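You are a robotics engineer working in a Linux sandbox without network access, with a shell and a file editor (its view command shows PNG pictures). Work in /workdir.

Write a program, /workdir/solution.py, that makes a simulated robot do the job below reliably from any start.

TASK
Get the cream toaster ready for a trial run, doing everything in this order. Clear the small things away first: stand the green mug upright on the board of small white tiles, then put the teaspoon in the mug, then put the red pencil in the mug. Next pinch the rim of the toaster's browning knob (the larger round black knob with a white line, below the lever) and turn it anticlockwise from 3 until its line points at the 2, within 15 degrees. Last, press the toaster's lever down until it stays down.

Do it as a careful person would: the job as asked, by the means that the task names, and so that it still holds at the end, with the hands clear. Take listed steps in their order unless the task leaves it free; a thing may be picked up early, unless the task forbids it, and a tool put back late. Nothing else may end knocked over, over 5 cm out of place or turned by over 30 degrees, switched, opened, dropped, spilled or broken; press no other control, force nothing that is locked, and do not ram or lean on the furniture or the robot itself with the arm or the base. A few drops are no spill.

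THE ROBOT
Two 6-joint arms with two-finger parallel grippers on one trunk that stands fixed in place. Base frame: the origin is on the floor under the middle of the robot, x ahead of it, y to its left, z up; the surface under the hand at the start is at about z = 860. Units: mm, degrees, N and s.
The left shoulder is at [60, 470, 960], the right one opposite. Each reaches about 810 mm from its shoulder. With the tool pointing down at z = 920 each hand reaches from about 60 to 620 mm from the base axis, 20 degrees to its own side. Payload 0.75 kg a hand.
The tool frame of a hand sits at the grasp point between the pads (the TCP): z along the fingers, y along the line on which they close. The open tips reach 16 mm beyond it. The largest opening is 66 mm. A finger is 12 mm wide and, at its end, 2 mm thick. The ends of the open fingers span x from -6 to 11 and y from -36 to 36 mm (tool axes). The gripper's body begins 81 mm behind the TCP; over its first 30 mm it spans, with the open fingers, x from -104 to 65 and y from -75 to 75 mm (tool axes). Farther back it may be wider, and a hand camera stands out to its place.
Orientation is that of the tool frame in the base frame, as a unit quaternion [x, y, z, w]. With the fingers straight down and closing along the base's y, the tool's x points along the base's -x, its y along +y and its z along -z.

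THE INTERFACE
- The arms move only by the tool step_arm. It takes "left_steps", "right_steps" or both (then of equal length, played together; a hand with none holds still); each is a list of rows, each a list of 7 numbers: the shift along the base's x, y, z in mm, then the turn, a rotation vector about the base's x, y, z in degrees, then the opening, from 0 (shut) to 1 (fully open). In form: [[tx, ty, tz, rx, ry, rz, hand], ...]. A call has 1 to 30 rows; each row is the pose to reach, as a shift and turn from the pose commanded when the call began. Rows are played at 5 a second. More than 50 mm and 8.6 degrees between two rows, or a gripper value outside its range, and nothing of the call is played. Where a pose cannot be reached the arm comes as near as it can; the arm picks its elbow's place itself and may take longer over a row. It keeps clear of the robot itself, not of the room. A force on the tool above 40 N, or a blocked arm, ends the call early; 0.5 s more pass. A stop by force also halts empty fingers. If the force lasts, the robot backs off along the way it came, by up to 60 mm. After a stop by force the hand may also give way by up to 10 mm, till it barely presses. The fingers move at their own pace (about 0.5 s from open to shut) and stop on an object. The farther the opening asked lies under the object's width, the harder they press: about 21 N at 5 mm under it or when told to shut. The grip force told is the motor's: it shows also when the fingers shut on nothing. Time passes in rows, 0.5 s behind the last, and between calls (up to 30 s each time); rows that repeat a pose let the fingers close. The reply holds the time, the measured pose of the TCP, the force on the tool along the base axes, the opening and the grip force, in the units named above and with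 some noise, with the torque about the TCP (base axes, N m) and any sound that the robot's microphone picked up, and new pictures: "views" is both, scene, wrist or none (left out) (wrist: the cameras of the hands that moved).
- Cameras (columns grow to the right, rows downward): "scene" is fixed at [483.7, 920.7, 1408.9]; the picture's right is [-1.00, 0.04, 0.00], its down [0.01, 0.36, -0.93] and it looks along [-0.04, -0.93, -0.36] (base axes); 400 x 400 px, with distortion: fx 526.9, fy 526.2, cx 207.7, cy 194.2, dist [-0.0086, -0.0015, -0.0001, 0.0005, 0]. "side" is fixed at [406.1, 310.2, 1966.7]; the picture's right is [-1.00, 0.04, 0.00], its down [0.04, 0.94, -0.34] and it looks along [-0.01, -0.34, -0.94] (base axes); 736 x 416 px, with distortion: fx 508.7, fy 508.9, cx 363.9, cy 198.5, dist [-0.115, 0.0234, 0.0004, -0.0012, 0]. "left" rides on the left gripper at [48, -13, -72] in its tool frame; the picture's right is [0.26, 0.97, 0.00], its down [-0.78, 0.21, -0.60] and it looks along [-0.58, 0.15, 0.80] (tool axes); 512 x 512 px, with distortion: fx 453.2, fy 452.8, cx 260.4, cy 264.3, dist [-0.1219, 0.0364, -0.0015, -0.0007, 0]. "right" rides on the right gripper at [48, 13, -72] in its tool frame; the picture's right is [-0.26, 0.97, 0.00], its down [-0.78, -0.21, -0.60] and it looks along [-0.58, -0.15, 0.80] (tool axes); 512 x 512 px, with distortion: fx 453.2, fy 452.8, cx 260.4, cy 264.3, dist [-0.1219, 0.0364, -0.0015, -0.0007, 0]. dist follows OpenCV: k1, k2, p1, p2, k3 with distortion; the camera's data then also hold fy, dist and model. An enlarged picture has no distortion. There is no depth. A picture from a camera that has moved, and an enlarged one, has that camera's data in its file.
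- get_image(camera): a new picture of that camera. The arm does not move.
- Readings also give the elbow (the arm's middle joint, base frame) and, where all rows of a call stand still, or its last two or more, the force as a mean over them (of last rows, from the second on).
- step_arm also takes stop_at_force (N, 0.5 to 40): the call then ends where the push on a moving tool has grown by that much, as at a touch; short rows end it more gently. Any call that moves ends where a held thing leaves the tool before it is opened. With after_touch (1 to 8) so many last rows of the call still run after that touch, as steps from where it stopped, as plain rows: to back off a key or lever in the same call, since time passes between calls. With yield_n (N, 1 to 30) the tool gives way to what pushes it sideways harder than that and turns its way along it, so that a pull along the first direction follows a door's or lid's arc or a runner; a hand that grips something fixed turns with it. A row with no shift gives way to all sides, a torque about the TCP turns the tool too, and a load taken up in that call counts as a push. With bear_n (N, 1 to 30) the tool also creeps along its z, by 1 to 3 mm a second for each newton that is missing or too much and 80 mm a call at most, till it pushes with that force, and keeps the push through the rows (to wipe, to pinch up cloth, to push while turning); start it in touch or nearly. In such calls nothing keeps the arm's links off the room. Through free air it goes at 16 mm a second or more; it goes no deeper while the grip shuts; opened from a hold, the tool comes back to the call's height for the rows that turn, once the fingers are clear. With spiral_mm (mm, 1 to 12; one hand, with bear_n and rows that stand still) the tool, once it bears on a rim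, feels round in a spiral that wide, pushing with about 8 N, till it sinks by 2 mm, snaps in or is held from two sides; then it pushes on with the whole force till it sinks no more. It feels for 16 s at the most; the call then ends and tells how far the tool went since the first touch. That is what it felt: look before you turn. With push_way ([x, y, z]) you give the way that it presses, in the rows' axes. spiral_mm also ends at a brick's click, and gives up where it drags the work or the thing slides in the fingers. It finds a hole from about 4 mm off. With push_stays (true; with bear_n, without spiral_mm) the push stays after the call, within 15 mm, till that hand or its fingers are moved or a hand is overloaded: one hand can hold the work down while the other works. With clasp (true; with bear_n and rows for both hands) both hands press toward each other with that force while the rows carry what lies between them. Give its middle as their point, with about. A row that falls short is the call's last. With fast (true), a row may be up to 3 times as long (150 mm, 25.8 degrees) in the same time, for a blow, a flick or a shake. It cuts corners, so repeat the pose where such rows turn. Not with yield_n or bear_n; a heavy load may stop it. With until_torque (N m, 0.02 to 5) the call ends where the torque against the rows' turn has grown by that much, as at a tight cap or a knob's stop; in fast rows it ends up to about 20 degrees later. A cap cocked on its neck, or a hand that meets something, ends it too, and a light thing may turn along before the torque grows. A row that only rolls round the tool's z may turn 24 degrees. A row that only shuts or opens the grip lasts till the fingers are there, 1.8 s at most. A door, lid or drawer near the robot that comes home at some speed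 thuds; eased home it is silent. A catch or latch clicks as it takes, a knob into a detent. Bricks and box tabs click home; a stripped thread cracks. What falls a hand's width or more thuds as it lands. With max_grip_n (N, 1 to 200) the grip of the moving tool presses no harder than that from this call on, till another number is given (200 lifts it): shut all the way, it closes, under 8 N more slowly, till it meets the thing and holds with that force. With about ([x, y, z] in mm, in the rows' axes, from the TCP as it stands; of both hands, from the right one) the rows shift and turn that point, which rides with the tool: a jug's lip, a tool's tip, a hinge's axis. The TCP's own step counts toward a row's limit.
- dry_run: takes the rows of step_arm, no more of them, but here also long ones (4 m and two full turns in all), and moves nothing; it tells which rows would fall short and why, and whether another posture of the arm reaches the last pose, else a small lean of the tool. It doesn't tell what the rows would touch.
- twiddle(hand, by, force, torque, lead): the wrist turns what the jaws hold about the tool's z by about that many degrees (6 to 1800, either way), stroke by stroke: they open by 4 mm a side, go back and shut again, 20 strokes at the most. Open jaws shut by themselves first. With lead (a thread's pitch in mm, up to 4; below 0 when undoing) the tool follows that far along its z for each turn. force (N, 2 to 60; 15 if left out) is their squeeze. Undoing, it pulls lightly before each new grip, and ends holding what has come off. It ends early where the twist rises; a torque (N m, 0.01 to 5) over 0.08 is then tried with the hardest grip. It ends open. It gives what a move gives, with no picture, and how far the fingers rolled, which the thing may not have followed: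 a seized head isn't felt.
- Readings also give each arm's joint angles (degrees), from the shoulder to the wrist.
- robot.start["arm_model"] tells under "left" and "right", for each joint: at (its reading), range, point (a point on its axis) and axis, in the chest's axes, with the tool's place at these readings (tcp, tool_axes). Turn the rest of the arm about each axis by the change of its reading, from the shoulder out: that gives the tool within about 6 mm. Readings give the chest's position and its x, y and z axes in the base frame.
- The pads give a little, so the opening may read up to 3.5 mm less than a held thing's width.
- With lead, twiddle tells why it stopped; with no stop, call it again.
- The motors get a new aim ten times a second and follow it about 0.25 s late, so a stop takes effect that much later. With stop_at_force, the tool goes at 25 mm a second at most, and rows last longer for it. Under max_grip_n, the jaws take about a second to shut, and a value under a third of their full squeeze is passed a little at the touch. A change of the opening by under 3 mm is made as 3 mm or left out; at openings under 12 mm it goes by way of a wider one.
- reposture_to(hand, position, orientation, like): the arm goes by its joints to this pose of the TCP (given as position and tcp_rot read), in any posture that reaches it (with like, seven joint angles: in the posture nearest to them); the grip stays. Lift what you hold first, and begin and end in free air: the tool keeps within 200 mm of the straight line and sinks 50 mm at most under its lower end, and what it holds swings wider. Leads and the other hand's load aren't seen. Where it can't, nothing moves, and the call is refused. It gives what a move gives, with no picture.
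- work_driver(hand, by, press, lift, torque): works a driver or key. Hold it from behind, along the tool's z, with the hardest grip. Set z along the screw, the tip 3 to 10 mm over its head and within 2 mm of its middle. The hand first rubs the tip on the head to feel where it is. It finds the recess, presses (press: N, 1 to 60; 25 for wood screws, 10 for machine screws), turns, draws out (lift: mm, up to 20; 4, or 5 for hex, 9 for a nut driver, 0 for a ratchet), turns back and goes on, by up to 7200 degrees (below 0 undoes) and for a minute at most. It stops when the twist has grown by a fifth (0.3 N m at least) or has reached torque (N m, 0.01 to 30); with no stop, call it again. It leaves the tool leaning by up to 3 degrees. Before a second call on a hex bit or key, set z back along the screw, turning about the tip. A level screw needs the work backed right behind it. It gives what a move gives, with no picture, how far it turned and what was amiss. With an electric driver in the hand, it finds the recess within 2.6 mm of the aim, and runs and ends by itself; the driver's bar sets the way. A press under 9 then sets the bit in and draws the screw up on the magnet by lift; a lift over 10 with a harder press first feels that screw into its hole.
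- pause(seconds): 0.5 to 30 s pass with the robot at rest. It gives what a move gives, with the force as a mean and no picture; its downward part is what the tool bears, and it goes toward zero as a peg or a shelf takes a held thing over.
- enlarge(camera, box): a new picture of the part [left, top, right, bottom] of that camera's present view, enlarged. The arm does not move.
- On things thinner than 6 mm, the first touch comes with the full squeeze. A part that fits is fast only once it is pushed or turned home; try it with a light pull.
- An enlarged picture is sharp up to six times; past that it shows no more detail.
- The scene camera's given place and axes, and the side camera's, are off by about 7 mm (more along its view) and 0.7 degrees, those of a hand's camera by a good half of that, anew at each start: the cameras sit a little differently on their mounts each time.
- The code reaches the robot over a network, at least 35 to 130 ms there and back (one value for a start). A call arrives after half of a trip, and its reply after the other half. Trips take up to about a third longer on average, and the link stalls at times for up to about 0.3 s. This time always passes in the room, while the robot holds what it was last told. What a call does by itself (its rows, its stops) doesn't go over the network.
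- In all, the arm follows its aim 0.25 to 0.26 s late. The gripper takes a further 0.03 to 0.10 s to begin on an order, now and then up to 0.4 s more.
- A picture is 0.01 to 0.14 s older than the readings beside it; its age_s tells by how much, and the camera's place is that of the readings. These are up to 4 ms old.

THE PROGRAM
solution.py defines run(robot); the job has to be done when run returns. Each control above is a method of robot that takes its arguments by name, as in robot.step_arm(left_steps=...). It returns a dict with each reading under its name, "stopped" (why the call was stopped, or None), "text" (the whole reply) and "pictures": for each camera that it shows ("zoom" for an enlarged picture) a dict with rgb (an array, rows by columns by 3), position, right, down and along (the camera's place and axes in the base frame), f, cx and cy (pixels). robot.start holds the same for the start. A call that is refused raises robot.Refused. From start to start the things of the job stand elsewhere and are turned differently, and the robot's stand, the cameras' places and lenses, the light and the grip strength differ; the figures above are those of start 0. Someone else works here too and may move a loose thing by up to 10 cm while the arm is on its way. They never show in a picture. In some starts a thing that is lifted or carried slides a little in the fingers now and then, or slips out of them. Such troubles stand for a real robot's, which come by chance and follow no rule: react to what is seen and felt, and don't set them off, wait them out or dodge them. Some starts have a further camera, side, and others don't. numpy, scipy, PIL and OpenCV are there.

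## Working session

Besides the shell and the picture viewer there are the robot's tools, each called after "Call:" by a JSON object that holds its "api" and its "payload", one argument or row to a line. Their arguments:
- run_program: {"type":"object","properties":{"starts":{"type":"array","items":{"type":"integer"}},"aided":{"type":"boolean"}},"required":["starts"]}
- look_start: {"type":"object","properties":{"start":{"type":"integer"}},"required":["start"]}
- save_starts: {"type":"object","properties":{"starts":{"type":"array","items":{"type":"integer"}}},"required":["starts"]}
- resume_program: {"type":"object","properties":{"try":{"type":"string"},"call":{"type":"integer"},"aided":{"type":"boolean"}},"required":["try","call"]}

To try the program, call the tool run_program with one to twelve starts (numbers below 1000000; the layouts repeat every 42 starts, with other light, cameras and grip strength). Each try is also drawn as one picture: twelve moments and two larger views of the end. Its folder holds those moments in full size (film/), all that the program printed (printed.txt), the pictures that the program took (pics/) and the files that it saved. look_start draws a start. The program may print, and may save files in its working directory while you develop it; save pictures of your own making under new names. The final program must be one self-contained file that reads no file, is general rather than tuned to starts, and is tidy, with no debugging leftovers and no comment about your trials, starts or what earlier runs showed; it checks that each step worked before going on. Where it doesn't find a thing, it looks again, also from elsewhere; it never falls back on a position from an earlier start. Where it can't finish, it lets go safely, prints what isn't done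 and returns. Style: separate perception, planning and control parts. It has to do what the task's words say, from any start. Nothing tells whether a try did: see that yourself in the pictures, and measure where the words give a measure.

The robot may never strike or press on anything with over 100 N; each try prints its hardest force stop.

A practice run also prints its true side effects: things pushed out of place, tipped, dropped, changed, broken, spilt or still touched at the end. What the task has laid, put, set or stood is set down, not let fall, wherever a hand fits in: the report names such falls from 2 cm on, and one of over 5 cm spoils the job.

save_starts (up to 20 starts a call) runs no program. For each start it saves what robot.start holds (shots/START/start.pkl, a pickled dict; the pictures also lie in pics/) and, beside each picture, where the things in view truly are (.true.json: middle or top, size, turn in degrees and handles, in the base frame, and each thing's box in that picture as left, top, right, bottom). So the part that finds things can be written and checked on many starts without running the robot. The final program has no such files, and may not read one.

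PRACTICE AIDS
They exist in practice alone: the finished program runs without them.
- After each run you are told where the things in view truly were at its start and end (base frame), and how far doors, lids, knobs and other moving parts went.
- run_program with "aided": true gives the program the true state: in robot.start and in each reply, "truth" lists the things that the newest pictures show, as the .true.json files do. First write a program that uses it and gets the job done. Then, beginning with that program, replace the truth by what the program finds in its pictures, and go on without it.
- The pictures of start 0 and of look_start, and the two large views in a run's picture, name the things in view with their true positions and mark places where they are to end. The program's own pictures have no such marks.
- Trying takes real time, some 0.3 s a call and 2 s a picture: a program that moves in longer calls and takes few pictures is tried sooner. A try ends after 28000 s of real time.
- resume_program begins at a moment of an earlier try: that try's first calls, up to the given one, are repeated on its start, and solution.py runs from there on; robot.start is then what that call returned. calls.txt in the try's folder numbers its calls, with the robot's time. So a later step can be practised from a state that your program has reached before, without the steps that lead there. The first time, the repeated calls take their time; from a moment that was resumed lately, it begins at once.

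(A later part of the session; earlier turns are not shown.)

View /workdir/v/a.png

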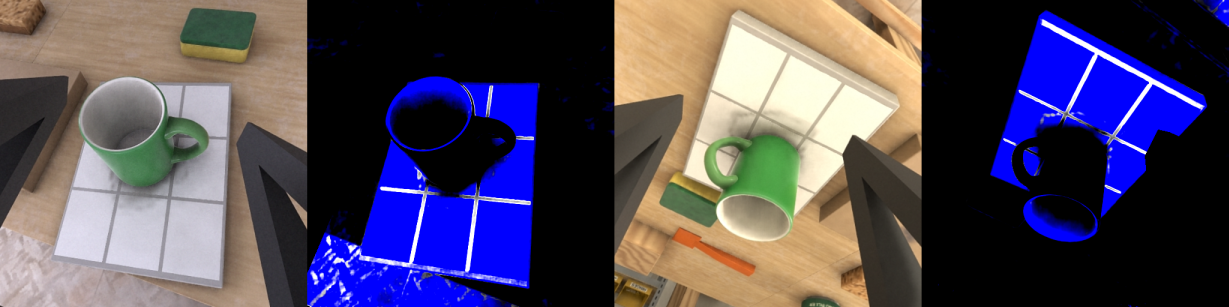

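```bash
cd /workdir; wc -l src/*.py; cat src/p1_base.py; cat final.sh build.sh
```

```text
  168 src/p1_base.py
  385 src/p2_vision.py
  232 src/p3_plan.py
  161 src/p3b_grasps.py
  190 src/p4_control.py
  455 src/p5_task.py
 1591 total
"""Get the toaster ready: mug on the tile board, spoon and pencil in the mug, knob to 2, lever down.

Units are mm, degrees and N. A pose is a 4x4 matrix in the base frame; most helpers also take stacks of them.
"""
from collections import namedtuple
from contextlib import suppress
from functools import partial

import cv2
import numpy as np
from scipy.optimize import least_squares
from scipy.spatial import ConvexHull
from scipy.spatial.transform import Rotation

# ======================================================================================================
# Sizes of the things
# ======================================================================================================

BENCH = 860.0                   # height of the bench top
CLUTTER = 35.0                  # low things on the bench stay under this height
WORK_AREA = (260, 800, -500, 480)

BOARD_HALF = (120.0, 90.0)
BOARD_HEIGHT = 22.0
TILE_PITCH = (77.0, 59.0)
GROUT = 3.8

# The mug's frame lies in the middle of its foot, with x towards the handle.
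MUG_RADIUS = 39.0
MUG_HEIGHT = 95.0
MUG_WALL = 4.0
MUG_FLOOR = 7.0
MUG_HANDLE = 77.0

# The toaster's frame lies on the bench under the knob, with x into the toaster.
TOASTER_MIDDLE = (141.0, 30.0)
TOASTER_HALF = (134.0, 85.0)
TOASTER_HEIGHT = 190.0
TOASTER_FACE = 6.5
KNOB_HEIGHT = 37.5
KNOB_FRONT = -4.5
KNOB_RADIUS = 11.3
KNOB_GOAL = 50.0                # the numeral 2, clockwise from the top
BUTTON_ASIDE = 60.0
LEVER_ASIDE = 30.0
LEVER_FRONT = -16.0
LEVER_TOP = 162.0
LEVER_TRAVEL = 76.0

# Lengthwise place, half width and height of the lying spoon (bowl ahead) and of the pencil's red part.
SPOON_SHAPE = np.array([(-70, 3, 1.5), (-58, 4.7, 1.5), (-45, 4.3, 2.5), (-25, 3.3, 5), (0, 2.5, 8.5), (20, 2.3, 11.5),
                        (27, 5, 10), (35, 11.5, 9.5), (47, 14.3, 9.5), (60, 12, 9.5), (70, 3, 10)])
PENCIL_SHAPE = np.array([(-70, 3.6, 3.6), (70, 3.6, 3.6)])

# Half a stick's length, where along it to pinch, the height of its axis, the yaws under which it looks the same,
# and the cues by which it shows on the bench and inside the mug.
Stick = namedtuple("Stick", "half pinch axis likenesses shape cue cue_inside")
STICKS = {"spoon": Stick(70.0, -44.0, 6.0, (0,), SPOON_SHAPE, "grey", "streak"),
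          "pencil": Stick(86.0, -52.0, 3.6, (0, 180), PENCIL_SHAPE, "red", "red")}


# ======================================================================================================
# Geometry
# ======================================================================================================

def identity(shape=()):
    return np.tile(np.eye(4), tuple(shape) + (1, 1))


def turn(axis, degrees):
    """Rotation about the x, y or z axis."""
    angle = np.radians(degrees)
    i, j = {"x": (1, 2), "y": (2, 0), "z": (0, 1)}[axis]
    pose = identity(np.shape(angle))
    pose[..., i, i] = pose[..., j, j] = np.cos(angle)
    pose[..., j, i] = np.sin(angle)
    pose[..., i, j] = -np.sin(angle)
    return pose


def shift(x=0.0, y=0.0, z=0.0):
    vector = np.stack(np.broadcast_arrays(x, y, z), -1)
    pose = identity(vector.shape[:-1])
    pose[..., :3, 3] = vector
    return pose


def placed(x, y, z, yaw):
    return shift(x, y, z) @ turn("z", yaw)


def from_step(step):
    """The pose of a shift followed by a rotation vector."""
    pose = shift(*step[:3])
    pose[:3, :3] = Rotation.from_rotvec(step[3:], degrees=True).as_matrix()
    return pose


def step_between(start, end):
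    """Shift and rotation vector, along the base axes, that lead from one pose to another."""
    change = end[..., :3, :3] @ np.swapaxes(start[..., :3, :3], -1, -2)
    return np.concatenate([origin(end) - origin(start), Rotation.from_matrix(change).as_rotvec(degrees=True)], -1)


def stepped(pose, step):
    """The pose after a shift and a rotation about its own origin, both along the base axes."""
    result = from_step(step) @ pose
    result[:3, 3] = origin(pose) + step[:3]
    return result


def origin(pose):
    return pose[..., :3, 3]


def yaw_of(pose):
    return np.degrees(np.arctan2(pose[..., 1, 0], pose[..., 0, 0]))


def inverse(pose):
    result = identity(pose.shape[:-2])
    result[..., :3, :3] = np.swapaxes(pose[..., :3, :3], -1, -2)
    result[..., :3, 3] = -(origin(pose)[..., None, :] @ pose[..., :3, :3])[..., 0, :]
    return result


def carry(pose, points):
    """Points given in a pose's frame, in the frame that the pose is given in."""
    return np.asarray(points, float) @ np.swapaxes(pose[..., :3, :3], -1, -2) + origin(pose)[..., None, :]


def raised(pose, height):
    return shift(z=height) @ pose


def backed(pose, distance):
    return pose @ shift(z=-distance)


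def pointing(azimuth, pitch, roll=0.0):
    """Orientation whose z points along an azimuth, pitched down; unrolled, a hand's camera is underneath."""
    return turn("z", azimuth) @ turn("y", pitch) @ turn("x", roll) @ turn("y", 90.0)


def norm(vectors):
    return np.linalg.norm(vectors, axis=-1)


def wrapped(degrees):
    return (degrees + 180.0) % 360.0 - 180.0


def grid(*axes):
    """All combinations of the given values, one to a row."""
    return np.stack(np.meshgrid(*axes, indexing="ij"), -1).reshape(-1, len(axes)).astype(float)


def ramp(values, zero, one):
    return np.clip((values - zero) / (one - zero), 0.0, 1.0)


class Setback(Exception):
    """An attempt did not work out; the step may be tried again."""


class Blocked(Setback):
    """A move ended because the force on the tool read too high."""

#!/bin/bash
# the program without development lines -> solution.py
cd /workdir; cat src/p1_base.py src/p2_vision.py src/p3_plan.py src/p3b_grasps.py src/p4_control.py src/p5_task.py | grep -v -E "^\s*(report\(|peek\(|print\(')" > solution.py; python -c "import solution"; rm -rf __pycache__; wc -l solution.py
#!/bin/bash
# usage: build.sh [extra file]  -> solution.py
cd /workdir; BASE="src/p1_base.py src/p2_vision.py src/p3_plan.py src/p3b_grasps.py src/p4_control.py src/p5_task.py"
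cat $BASE ${@} > solution.py; cat $BASE > dev/lib.py
```

```bash
cd /workdir; cat src/p5_task.py
```

```text
# ======================================================================================================
# Looking and travelling
# ======================================================================================================

# How a thing is spotted from afar and measured from near: finder and least score for each, by how much its yaw may
# differ from the one expected, the points that have to show, and the near view's distance, elevation and azimuths.
Sight = namedtuple("Sight", "spot hint measure sure slew points wish")
ALL_ROUND = (0, 360)
TOASTER_POINTS = np.array([(-5, -15, 24), (-5, -15, 52), (-5, 15, 24), (0, 68, 37), (0, 30, 80), (0, 30, 120), (-16, 30, 162)])
find_spoon, find_pencil = (partial(find_stick, STICKS[name]) for name in ("spoon", "pencil"))
SIGHTS = {
    "board": Sight(find_board, 0.5, find_board, 0.5, 180, grid((-110, 0, 110), (-80, 0, 80), [0]), (320, 68, ALL_ROUND)),
    "mug": Sight(find_mug, 0.42, find_mug, 0.48, 180, rings([46], (45, MUG_HEIGHT), 8), (240, 62, ALL_ROUND)),
    "spoon": Sight(find_spoon, 0.3, find_spoon, 0.52, 180, grid(np.linspace(-78, 78, 9), (-8, 8), [0]), (250, 80, ALL_ROUND)),
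    "pencil": Sight(find_pencil, 0.1, find_pencil, 0.55, 180, grid(np.linspace(-92, 92, 9), (-4, 4), [0]), (270, 80, ALL_ROUND)),
    "toaster": Sight(find_toaster_top, 0.55, find_toaster, 0.5, 9, TOASTER_POINTS, (240, 25, (-25, 25))),
}


class Workplace:
    """Both arms, what is known of the things on the bench, and the looking and travelling between them."""

    def __init__(self, robot):
        self.robot = robot
        self.arms = [Arm(robot, side) for side in ("left", "right")]
        self.active = None
        self.poses = {}
        self.guesses = {}
        self.filled = 0.0       # how far things stick out of the mug
        self.scene_tints = []
        picture = robot.start["pictures"]["scene"]
        self.first_view = View(picture, camera_pose(picture), self.scene_tints)

    def room(self, arm):
        return room_around(arm.chain, self.poses, self.filled)

    def ground(self, x, y):
        """Height of the surface that a thing would lie on."""
        if "board" not in self.poses:
            return level(BENCH)(x, y)
        local = carry(inverse(self.poses["board"]), np.c_[x, y, 0 * x])
        return BENCH + BOARD_HEIGHT * (np.abs(local[:, :2]) < BOARD_HALF).all(1)

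    def doubt(self, name, guess=None):
        """Stop trusting a thing's pose, and keep it or a better guess as the first place to look."""
        last = self.poses.pop(name, None)
        self.guesses[name] = last if guess is None else guess

    # -------------------------------------------------------------------------------------- travelling

    def travel(self, arm, joints, room=None):
        """Take an arm to a posture by a free route, with the other arm out of the way."""
        if self.active is not arm:
            self.clear_hands()
        self.active = arm
        route = plan_route(arm.chain, room or self.room(arm), arm.joints, joints, arm.opening, arm.load)
        arm.follow(route[1:], 150.0 if len(arm.load) else 200.0)

    def park(self, arm):
        arm.follow(plan_route(arm.chain, self.room(arm), arm.joints, PARKED, arm.opening)[1:], 230.0)
        self.active = None

    def clear_hands(self):
        if self.active is not None:
            self.park(self.active)

    # -------------------------------------------------------------------------------------- looking

    def look(self, arms, points, wish):
        """A view of some points by the arm that gets one best."""
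        options = []
        for arm in arms:
            joints, shortfall = viewpoints(arm.chain, self.room(arm), points, wish)
            cost = shortfall + 0.5 * effort(arm.joints, joints) + 2 * np.maximum(60 - joints[:, 2], 0)
            options += [(cost.min(), arm, joints[cost.argmin()])] if len(cost) else []
        if not options:
            raise Setback("there is no place to look from")
        _, arm, joints = min(options, key=lambda option: option[0])
        self.travel(arm, joints)
        if arm.opening < FULL_OPENING:
            arm.grip(FULL_OPENING)
        return arm.view()

    def scene_view(self):
        return View(self.robot.get_image(camera="scene")["pictures"]["scene"], self.first_view.pose, self.scene_tints)

    def confirm_mug(self):
        """Make sure that the scene camera does not show the mug elsewhere than it is thought to be."""
        view, place = self.scene_view(), origin(self.poses["mug"])
        elsewhere, best = find_mug(view, area_around(place, 130), self.ground)
        report('confirm mug',view,elsewhere,best)
        if best > SIGHTS["mug"].hint and norm(origin(elsewhere) - place) > 22:
            if find_mug(view, area_around(place, 4), self.ground)[1] < 0.8 * best:
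                self.poses["mug"] = elsewhere
                raise Setback("the mug is no longer where it was")

    def overviews(self):
        """Views that together cover the work area: the scene camera's, then a sweep of the hands' cameras."""
        yield self.first_view
        yield self.scene_view()
        for spot in grid((400, 620), (-120, -330, 100, 330), [BENCH]):
            with suppress(Setback):
                yield self.look(self.arms, spot + grid((-90, 90), (-90, 90), [0]), (380, 70, ALL_ROUND))

    def hints(self, name):
        """Rough poses of a thing, beginning with the last one known."""
        last = self.poses.get(name, self.guesses.get(name))
        if last is not None:
            yield last
            self.doubt(name, last)
        for view in self.overviews():
            pose, score = SIGHTS[name].spot(view, WORK_AREA, self.ground)
            report('hint '+name,view,pose,score)
            if score > SIGHTS[name].hint:
                yield pose

    def locate(self, name, arms=None):
        """Measure a thing's pose from near, with all of it in view; returns the view."""
        sight = SIGHTS[name]
        distance, elevation, azimuths = sight.wish
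        for guess in self.hints(name):
            for share_in_view in (0.99, 0.9, 0.75):
                try:
                    view = self.look(arms or self.arms, carry(guess, sight.points), (distance, elevation, azimuths + yaw_of(guess)))
                except Setback:
                    break
                pose, score = sight.measure(view, area_around(origin(guess), 140), self.ground)
                report(name,view,pose,score)
                if score < 0.6 * sight.sure:
                    break
                plausible = score > sight.sure and abs(wrapped(yaw_of(pose) - yaw_of(guess))) <= sight.slew
                if plausible and view.shows(carry(pose, sight.points)).mean() > share_in_view:
                    self.poses[name] = pose
                    return view
                guess = pose
        raise Setback(f"the {name} was not found")

    def known(self, name):
        """A thing's pose, looked for only if it is in doubt."""
        if name not in self.poses:
            self.locate(name)
        return self.poses[name]

    def sight_board(self, arm, board, tried):
        """A sighting of the board from the posture that adds most to those tried; None if it does not show well."""
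        sight = SIGHTS["board"]
        joints, shortfall = viewpoints(arm.chain, self.room(arm), carry(board, sight.points), sight.wish)
        if len(tried) >= 18 or not len(joints):
            raise Setback("the tile board does not show well enough to calibrate the arms")
        some = np.argsort(shortfall)[:400]
        joints, shortfall = joints[some], shortfall[some]
        worth = most_telling(arm.chain, joints, tried, board) - shortfall / 50 - effort(arm.joints, joints) / 60
        self.travel(arm, joints[worth.argmax()])
        tried.append(arm.joints)
        view = arm.view()
        seen, score = find_board(view, area_around(origin(board), 130))
        if score > 0.3:
            seen = measure_board(view, seen @ turn("z", 180.0 * (abs(wrapped(yaw_of(seen) - yaw_of(board))) > 90)))
        return (arm.chain, arm.readings, inverse(view.pose) @ seen) if score > 0.3 and seen is not None else None

    def calibrate(self):
        """Show the tile board to each hand's camera from several postures, and correct arms and cameras by it."""
        board, sightings = next(self.hints("board"), None), []
        if board is None:
            raise Setback("the tile board was not found")
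        for arm in self.arms:
            tried, misfits = [], []
            while sum(s[0] is arm.chain and misfit < 4 for s, misfit in zip(sightings, misfits)) < 5:
                sighting = self.sight_board(arm, board, tried)
                if sighting is not None:
                    sightings.append(sighting)
                    board, misfits = calibrate([each.chain for each in self.arms], sightings, board)
                    if (misfits > 12).sum() >= 3:
                        self.first_view = self.scene_view()
                        raise Setback("the tile board was moved during the calibration")
        print('  misfits',misfits)
        self.poses["board"] = board
        seen, score = find_board(self.first_view, area_around(origin(board), 100))
        if score > SIGHTS["board"].hint:
            self.first_view.pose = swivelled(self.first_view.pose, origin(seen), origin(board))


# ======================================================================================================
# The job
# ======================================================================================================

ATTEMPTS = 5
Held = namedtuple("Held", "name hold source")       # a thing in the hand, and the tool pose that took it


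class Job(Workplace):
    """The steps of the job, each with its check."""

    held = None

    def best_plan(self, planner, what, arms=None):
        """The arm for which a planner finds the cheapest plan, and that plan."""
        plans = [(arm, planner(arm.chain, self.room(arm))) for arm in arms or self.arms]
        arm, plan = min(plans, key=lambda pair: pair[1].cost)
        if not np.isfinite(plan.cost):
            raise Setback(f"no hand can reach to {what}")
        print('  plan',what,arm.side,round(plan.cost),'tilt %.0f lean %.0f'%(np.degrees(np.arccos(-plan.hold[2,2])),np.degrees(np.arccos(min(1,plan.stations[0][2,2])))),arm.chain.solve(plan.stations[0]@plan.hold).round())
        return arm, plan

    def poise(self, arm, pose, opening):
        """Bring the hand exactly to a pose in free air."""
        self.travel(arm, arm.chain.solve(pose))
        arm.grip(opening)
        arm.settle(pose, 1.5)

    def pinch(self, arm, name, least, most):
        width = arm.grip(0.0)
        print('  width',width)
        if not least < width < most:
            raise Setback(f"the fingers did not get hold of the {name}")

    def let_go(self, arm, opening):
        arm.grip(opening)
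        arm.load, self.held = (), None

    def mug_offset(self, view):
        """How far a close view shows the mug from where it is thought to be."""
        mug = self.poses["mug"]
        if view.shows(carry(mug, rings([MUG_RADIUS], [MUG_HEIGHT]))).mean() < 0.25:
            self.confirm_mug()
            return identity()
        seen, share = find_rim(view, mug, 12)
        report('rim mug',view,seen,share)
        if share < 0.33:
            self.doubt("mug")
            raise Setback("the mug is no longer where it was")
        return shift(*(origin(seen) - origin(mug)))

    # -------------------------------------------------------------------------------------- mug

    def move_mug(self):
        def planner(chain, room):
            return plan_mug_move(chain, room.without("mug", "contents"), self.poses["mug"], goal)

        goal = origin(self.known("board"))
        self.locate("mug")
        arm, plan = self.best_plan(planner, "carry the mug")
        pick, lifted, *carrying, place = plan.stations @ plan.hold
        self.poise(arm, hovering(pick), RIM_OPENING)
        offset = self.mug_offset(arm.view())
        arm.glide(raised(offset @ pick, 28), offset @ pick, speed=50.0)
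        arm.settle(offset @ pick, 1.5)
        self.pinch(arm, "mug", 0.3, 18)
        arm.load = [(*carry(inverse(plan.hold), [(0, 0, MUG_HEIGHT / 2)])[0], 62)]
        self.held = Held("mug", plan.hold, offset @ pick)
        peek(self,arm,'gripped')
        arm.glide(offset @ lifted, *carrying, speed=110.0)
        peek(self,arm,'carried')
        arm.lower_onto(place, 20.0)
        peek(self,arm,'down')
        self.let_go(arm, RIM_OPENING)
        self.poses["mug"] = plan.stations[-1]
        arm.glide(raised(place, 28), hovering(place))

    def mug_within_board(self):
        local = origin(inverse(self.known("board")) @ self.known("mug"))
        return (np.abs(local[:2]) < np.array(BOARD_HALF) - MUG_RADIUS).all()

    def mug_on_board(self):
        self.locate("board")
        self.locate("mug")
        return self.mug_within_board()

    # -------------------------------------------------------------------------------------- spoon and pencil

    def take_stick(self, arm, name, plan):
        pick = plan.stations[0] @ plan.hold
        self.poise(arm, hovering(pick), STICK_OPENING)
        if not stick_lies_at(STICKS[name], arm.view(), plan.stations[0]):
            raise Setback(f"the {name} is no longer where it was")
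        arm.glide(raised(pick, 24))
        arm.lower_onto(pick)
        self.pinch(arm, name, 1.5, 13)
        arm.load, self.held = stick_balls(STICKS[name], plan.hold), Held(name, plan.hold, pick)
        arm.glide(raised(pick, 70))
        peek(self,arm,'lifted')

    def relay_stick(self, name):
        """Lay a stick down where a hand can take it in a hold that is fit for the mug."""
        stick, pose, mug = STICKS[name], self.poses[name], self.poses["mug"]
        places = free_places(self.room(self.arms[0]), stick, self.poses)
        onward = np.min([direct_costs(arm.chain, self.room(arm), stick, places, mug)[0] for arm in self.arms], (0, 2, 3))

        def planner(chain, room):
            return plan_stick_relay(chain, room, stick, pose, places, onward)

        arm, plan = self.best_plan(planner, f"shift the {name}")
        footprint = grid(np.linspace(-stick.half, stick.half, 9), (-18, 0, 18), [0])
        view = self.look([arm], carry(plan.stations[-1], footprint), (340, 75, ALL_ROUND))
        points = carry(places, footprint)
        freed = Block(pose, (stick.half + 15, 25), BENCH + 1).distance(points) < 0
        onward[~(bare(view, points) | freed).all(1)] += 100
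        arm, plan = self.best_plan(planner, f"shift the {name}")

        self.take_stick(arm, name, plan)
        place = plan.stations[-1] @ plan.hold
        self.travel(arm, arm.chain.solve(raised(place, 70)))
        arm.lower_onto(place)
        self.let_go(arm, STICK_OPENING)
        self.poses[name] = plan.stations[-1]
        arm.glide(raised(place, 28), hovering(place))

    def move_stick(self, name):
        def planner(chain, room):
            return plan_stick_move(chain, room, STICKS[name], self.poses[name], self.poses["mug"])

        if not self.mug_within_board():
            self.move_mug()
            self.locate("mug")
        self.locate(name)
        if min(planner(arm.chain, self.room(arm)).cost for arm in self.arms) > RELAY_COST:
            self.relay_stick(name)
            self.locate(name)
        arm, plan = self.best_plan(planner, f"put the {name} in the mug")
        self.take_stick(arm, name, plan)
        above, halfway, inside = plan.stations[1:] @ plan.hold
        self.travel(arm, arm.chain.solve(above))
        arm.settle(above, 2.5)
        self.confirm_mug()
        peek(self,arm,'above',above)
        arm.glide(halfway, inside, speed=60.0, free=False)
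        peek(self,arm,'inside',inside)
        self.let_go(arm, 26.0)
        self.filled = 1.8 * STICKS[name].half - MUG_HEIGHT
        arm.glide(raised(backed(inside, 50), 25))

    def stick_in_mug(self, name):
        """Whether a stick shows inside the mug; one that leans towards the camera needs a view from another side."""
        sight, view = SIGHTS["mug"], self.locate("mug")
        for views_left in (2, 1, 0):
            mug, _ = find_rim(view, self.poses["mug"], 5)
            clearness = stick_inside(view, mug, STICKS[name].cue_inside)
            print('  inside',name,round(clearness,2),in_mug(name))
            if clearness > 0.52 or not views_left:
                return clearness > 0.52
            x, y, _ = origin(mug) - view.eye
            view = self.look(self.arms, carry(mug, sight.points), (250, 70, np.degrees(np.arctan2(y, x)) + (70, 290)))

    # -------------------------------------------------------------------------------------- toaster

    def knob_error(self, arms=None):
        """How far the knob has still to be turned clockwise."""
        for _ in range(3):
            angle = knob_angle(self.locate("toaster", arms), self.poses["toaster"])
            print('  knob',angle)
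            if angle is not None:
                return wrapped(KNOB_GOAL - angle)
        raise Setback("the knob's line does not show")

    def turn_knob(self):
        def planner(chain, room):
            return plan_knob_turn(chain, room.without("knobs", "lever", floor=BENCH), self.poses["toaster"], by)

        by = -50.0
        self.known("toaster")
        arm, _ = self.best_plan(planner, "turn the knob")
        by = self.knob_error([arm])
        _, plan = self.best_plan(planner, "turn the knob", [arm])
        start, *turning = plan.stations @ plan.hold
        self.poise(arm, raised(backed(start, 40), 45), KNOB_OPENING)
        arm.glide(backed(start, 35), backed(start, 10))
        arm.settle(backed(start, 10))
        arm.glide(start, speed=30.0, free=False)
        self.pinch(arm, "knob", 17, 26)
        arm.glide(*turning, speed=50.0, free=False)
        arm.grip(KNOB_OPENING)
        arm.glide(backed(turning[-1], 35), raised(backed(turning[-1], 40), 45))

    def knob_at_two(self):
        return abs(self.knob_error()) < 8

    def press_lever(self):
        def planner(chain, room):
            return plan_lever_press(chain, room.without("lever"), self.poses["toaster"])

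        self.known("toaster")
        arm, _ = self.best_plan(planner, "press the lever")
        if arm is not self.active:
            self.locate("toaster", [arm])
        _, plan = self.best_plan(planner, "press the lever", [arm])
        above, touch = plan.stations[:2] @ plan.hold
        self.poise(arm, backed(above, 30), 0.0)
        arm.glide(above, raised(touch, 5))
        arm.settle(raised(touch, 5))
        arm.push_down(touch, LEVER_TRAVEL)
        arm.glide(raised(touch, 30 - LEVER_TRAVEL), backed(above, 30), free=False)

    def lever_down(self):
        drop = lever_drop(self.locate("toaster"), self.poses["toaster"])
        print('  lever',drop)
        return drop is not None and drop > 0.8 * LEVER_TRAVEL

    # -------------------------------------------------------------------------------------- the whole

    def recover(self):
        """Free the hand that was at work; what it still holds goes back to where it came from."""
        arm = self.active
        if arm is None:
            return
        if self.held is not None:
            name, hold, source = self.held
            if arm.width > 1.0:
                room = self.room(arm).without("mug", "handle", "contents") if name == "mug" else None
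                with suppress(Setback):
                    self.travel(arm, arm.chain.solve(raised(source, 60)), room)
                    arm.lower_onto(source)
            x, y, _ = origin(arm.pose @ inverse(hold))
            self.doubt(name, placed(x, y, self.ground(x, y)[0], yaw_of(arm.pose @ inverse(hold))))
        with suppress(Setback):
            self.let_go(arm, max(arm.opening, RIM_OPENING))
            arm.glide(raised(backed(arm.pose, 20), 45), free=False)

    def achieve(self, attempt, check):
        """Try a step until its check passes."""
        for _ in range(ATTEMPTS):
            try:
                attempt()
            except Setback as trouble:
                print(f"Setback: {trouble}.")
                self.recover()
            with suppress(Setback):
                if check():
                    return True
        return False

    def prepare(self):
        for arm in self.arms:
            self.park(arm)
        self.calibrate()
        self.locate("toaster")

    def steps(self):
        return [("getting the bearings", self.prepare, lambda: "toaster" in self.poses),
                ("standing the mug on the tile board", self.move_mug, self.mug_on_board),
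                ("putting the teaspoon in the mug", lambda: self.move_stick("spoon"), lambda: self.stick_in_mug("spoon")),
                ("putting the pencil in the mug", lambda: self.move_stick("pencil"), lambda: self.stick_in_mug("pencil")),
                ("turning the knob to 2", self.turn_knob, self.knob_at_two),
                ("pressing the lever down", self.press_lever, self.lever_down)]


def run(robot):
    job = Job(robot)
    steps = job.steps()
    while steps and job.achieve(*steps[0][1:]):
        steps.pop(0)
    with suppress(Setback):
        job.clear_hands()
    print("Not done: " + "; ".join(step[0] for step in steps) + "." if steps else "The toaster is ready.")
```

```bash
cd /workdir; cat src/p4_control.py
```

```text
# ======================================================================================================
# Control
# ======================================================================================================

SAG = np.array([0.0, 0.17, 0.085, 0.5, 0.3, 0.0])          # degrees a joint gives per N m of weight
FRICTION = np.array([0.17, 0.52, 0.5, 0.16, 0.25, 0.18])   # degrees a moving joint trails its aim
LOADED_FRICTION = np.array([0.0, 0.06, 0.0, 0.0, 0.0, 0.0])
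STRETCHED = 80.0                                           # elbow angle under which friction can read as a push
FEEL_STEP = 4.0
PUSH_STEP = 7.0
HARDEST_PUSH = 65.0                                        # mm by which an aim may lie beyond what the tool touches


def stairs(start, end, heading, rise):
    """Postures, and the way each joint is pushed in them, that move shoulder and elbow by turns.

    When the two move against each other in a stretched arm, their friction reads as a large force on the tool.
    Here the one that raises the hand goes first, while the other is pushed the same way, too weakly to follow.
    """
    rising = 1 if heading[1] < 0 else 2
    up, down = heading.copy(), heading.copy()
    up[1:3], down[1:3] = -0.6, 0.6
    up[rising], down[3 - rising] = -1, 1
    corners = np.linspace(start, end, 2 + int(np.abs(end - start)[1:3].max() / rise))
    for last, goal in zip(corners, corners[1:]):
        high = last.copy()
        high[[rising, 4]] += (goal - last)[rising] * np.array([1, -1])
        yield from ((last, up), (high, up), (high, up), (high, down), (goal, down), (goal, down))


class Arm:
    """Moves one arm along joint paths, making up for its soft, sticking joints."""

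    def __init__(self, robot, side):
        self.robot, self.side = robot, side
        self.reply = robot.start
        self.chain = Chain(side, inverse(self._read_pose()) @ camera_pose(robot.start["pictures"][side]))
        self.opening = FULL_OPENING
        self.load = ()
        self.lean = np.zeros(6)
        self.heading = np.ones(6)
        self.trim = np.zeros((2, 6))
        self.wary_below = 0.0
        self.aim = None
        self.tints = []

    # -------------------------------------------------------------------------------------- readings

    def _read_pose(self):
        pose = shift(*self.reply[self.side + "_position"])
        pose[:3, :3] = Rotation.from_quat(self.reply[self.side + "_tcp_rot"]).as_matrix()
        return pose

    @property
    def readings(self):
        """Joint angles as the motors tell them; the tool's pose gives them more finely than their own list."""
        listed = np.delete(self.reply[self.side + "_joint angles"], 2)
        solved = self.chain.solve(self._read_pose())
        return solved if (np.abs(solved - listed) < 3).all() else listed

    @property
    def joints(self):
        return self.readings + self.chain.offsets

    @property
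    def pose(self):
        return self.chain.forward(self.joints)

    @property
    def width(self):
        return self.reply[self.side + "_grip_width"]

    def view(self):
        """A new picture from the hand's camera, with the fingers masked."""
        picture = self.robot.get_image(camera=self.side)["pictures"][self.side]
        fingers = [carry(self.pose, corners) for corners in finger_corners(self.width)]
        return View(picture, self.pose @ self.chain.mount, self.tints, fingers)

    # -------------------------------------------------------------------------------------- commands

    def _call(self, control, **arguments):
        try:
            self.reply = control(**arguments)
        except self.robot.Refused as refusal:
            raise Setback(f"the {self.side} arm was refused a move: {refusal}") from refusal

    def _known_aim(self):
        """The commanded pose; if it is not known, the pose that the arm is in is commanded first."""
        for _ in range(3):
            if self.aim is None:
                pose, posture = self._read_pose(), list(self.reply[self.side + "_joint angles"])
                self._call(self.robot.reposture_to, hand=self.side, position=origin(pose).tolist(), like=posture,
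                           orientation=Rotation.from_matrix(pose[:3, :3]).as_quat().tolist())
                self.aim = None if self.reply["stopped"] else pose
        return self._read_pose() if self.aim is None else self.aim

    def _play(self, aims):
        """Play commanded poses as rows."""
        for part in np.split(np.array(aims), range(30, len(aims), 30)):
            rows = np.c_[step_between(self._known_aim(), part), np.full(len(part), self.opening / FULL_OPENING)]
            self._call(self.robot.step_arm, views="none", **{self.side + "_steps": rows.tolist()})
            trouble = self.reply["stopped"] or ("out of reach" if "out of reach" in self.reply["text"] else None)
            self.aim = None if trouble else part[-1]
            if trouble:
                raise (Blocked if "force on the tool" in trouble else Setback)(f"the {self.side} arm reports: {trouble}")

    def _lag(self, joints, push):
        """How far each joint comes to rest from its aim, given the way it is pushed."""
        weight = self.chain.gravity(joints)
        learned = (self.trim[0] * (1 + push) + self.trim[1] * (1 - push)) / 2
        return SAG * weight - push * (FRICTION + LOADED_FRICTION * np.abs(weight)) + learned

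    def _aims(self, goals, free):
        """The poses to command so that the joints pass through some postures."""
        aims, last = [self._known_aim()], self.joints
        for goal in goals:
            moving = np.abs(goal - last) > 0.06
            self.heading = np.where(moving, np.sign(goal - last), self.heading)
            by_turns = goal[2] < self.wary_below and self.heading[1] != self.heading[2]
            for joints, push in stairs(last, goal, self.heading, 2.5 if free else 0.8) if by_turns else [(goal, self.heading)]:
                previous = aims[-1]
                step = step_between(previous, self.chain.forward(joints - self.chain.offsets - self._lag(joints, push) + self.lean))
                parts = 1 + int(max(norm(step[:3]) / 48, norm(step[3:]) / 8.3))
                aims += [stepped(previous, step * share) for share in np.arange(1, parts + 1) / parts]
            last = np.where(moving, goal, last)
        return aims[1:] + aims[-1:]

    def follow(self, path, speed=150.0, free=True):
        """Move along the corners of a joint path; in free air, learn from the miss."""
        start = self.joints
        goals = eased(self.chain, np.vstack([start, path]), speed)
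        for tries_left in (2, 1, 0):
            try:
                self._play(self._aims(goals, free))
                break
            except Blocked:
                if not tries_left or self.joints[2] > STRETCHED:
                    raise
                self.wary_below = max(self.wary_below, self.joints[2] + 12)
                goals = goals[effort(self.joints, goals).argmin():]
        if free and not len(self.load):
            miss = 0.8 * np.clip(self.joints - goals[-1], -1, 1) * (np.abs(goals - start).max(0) > 0.06)
            self.trim = np.clip(self.trim + miss * [self.heading > 0, self.heading < 0], -1.5, 1.5)

    def settle(self, goal, tolerance=1.0):
        """Correct the tool's pose in free air until it is at the goal."""
        for _ in range(4):
            miss = step_between(self.pose, goal)
            if norm(miss[:3]) < tolerance and norm(miss[3:]) < tolerance:
                return
            self.follow(plan_line(self.chain, self.pose, goal)[-1:])

    def glide(self, *goals, speed=70.0, free=True):
        """Move the tool in straight lines through some poses."""
        lines = [plan_line(self.chain, start, end)[1:] for start, end in zip((self.pose, *goals), goals)]
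        self.follow(np.vstack(lines), speed, free)

    def lower_onto(self, goal, early=1.0):
        """Feel the way down, from a height above a pose, until the tool or its load bears lightly on something."""
        self.glide(raised(goal, early), speed=45.0, free=False)
        for height in np.arange(early - FEEL_STEP, -12, -FEEL_STEP):
            before = self.pose[2, 3]
            self.glide(raised(goal, height), free=False)
            print('    feel',height,(before - self.pose[2, 3]).round(1),(self.pose[2,3]-goal[2,3]).round(1))
            if before - self.pose[2, 3] < FEEL_STEP / 2 and self.pose[2, 3] > goal[2, 3] + height + 2:
                return

    def push_down(self, start, travel):
        """Push straight down from a pose against a resistance, leaning ever harder, until the way ends."""
        try:
            for _ in range(30):
                depth = start[2, 3] - self.pose[2, 3]
                goal = self.chain.solve(shift(z=-depth - PUSH_STEP) @ start)
                self.follow(goal[None], 60.0, free=False)
                self.lean += 0.6 * (goal - self.joints)
                advance = start[2, 3] - self.pose[2, 3] - depth
                overreach = self.pose[2, 3] - self.chain.forward(goal + self.lean)[2, 3]
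                print('   push',depth.round(1),advance.round(1),overreach.round(1),step_between(start,self.pose),self.reply[self.side+'_wrist_force'])
                if depth > travel + 12 or overreach > HARDEST_PUSH or (depth > travel - 5 and advance < 0.5):
                    return
        finally:
            self.lean = np.zeros(6)

    def grip(self, opening):
        """Open or shut the fingers without moving the arm; returns the width that they come to."""
        self.opening = opening
        self._play([self._known_aim()] * 3)
        return self.width
```

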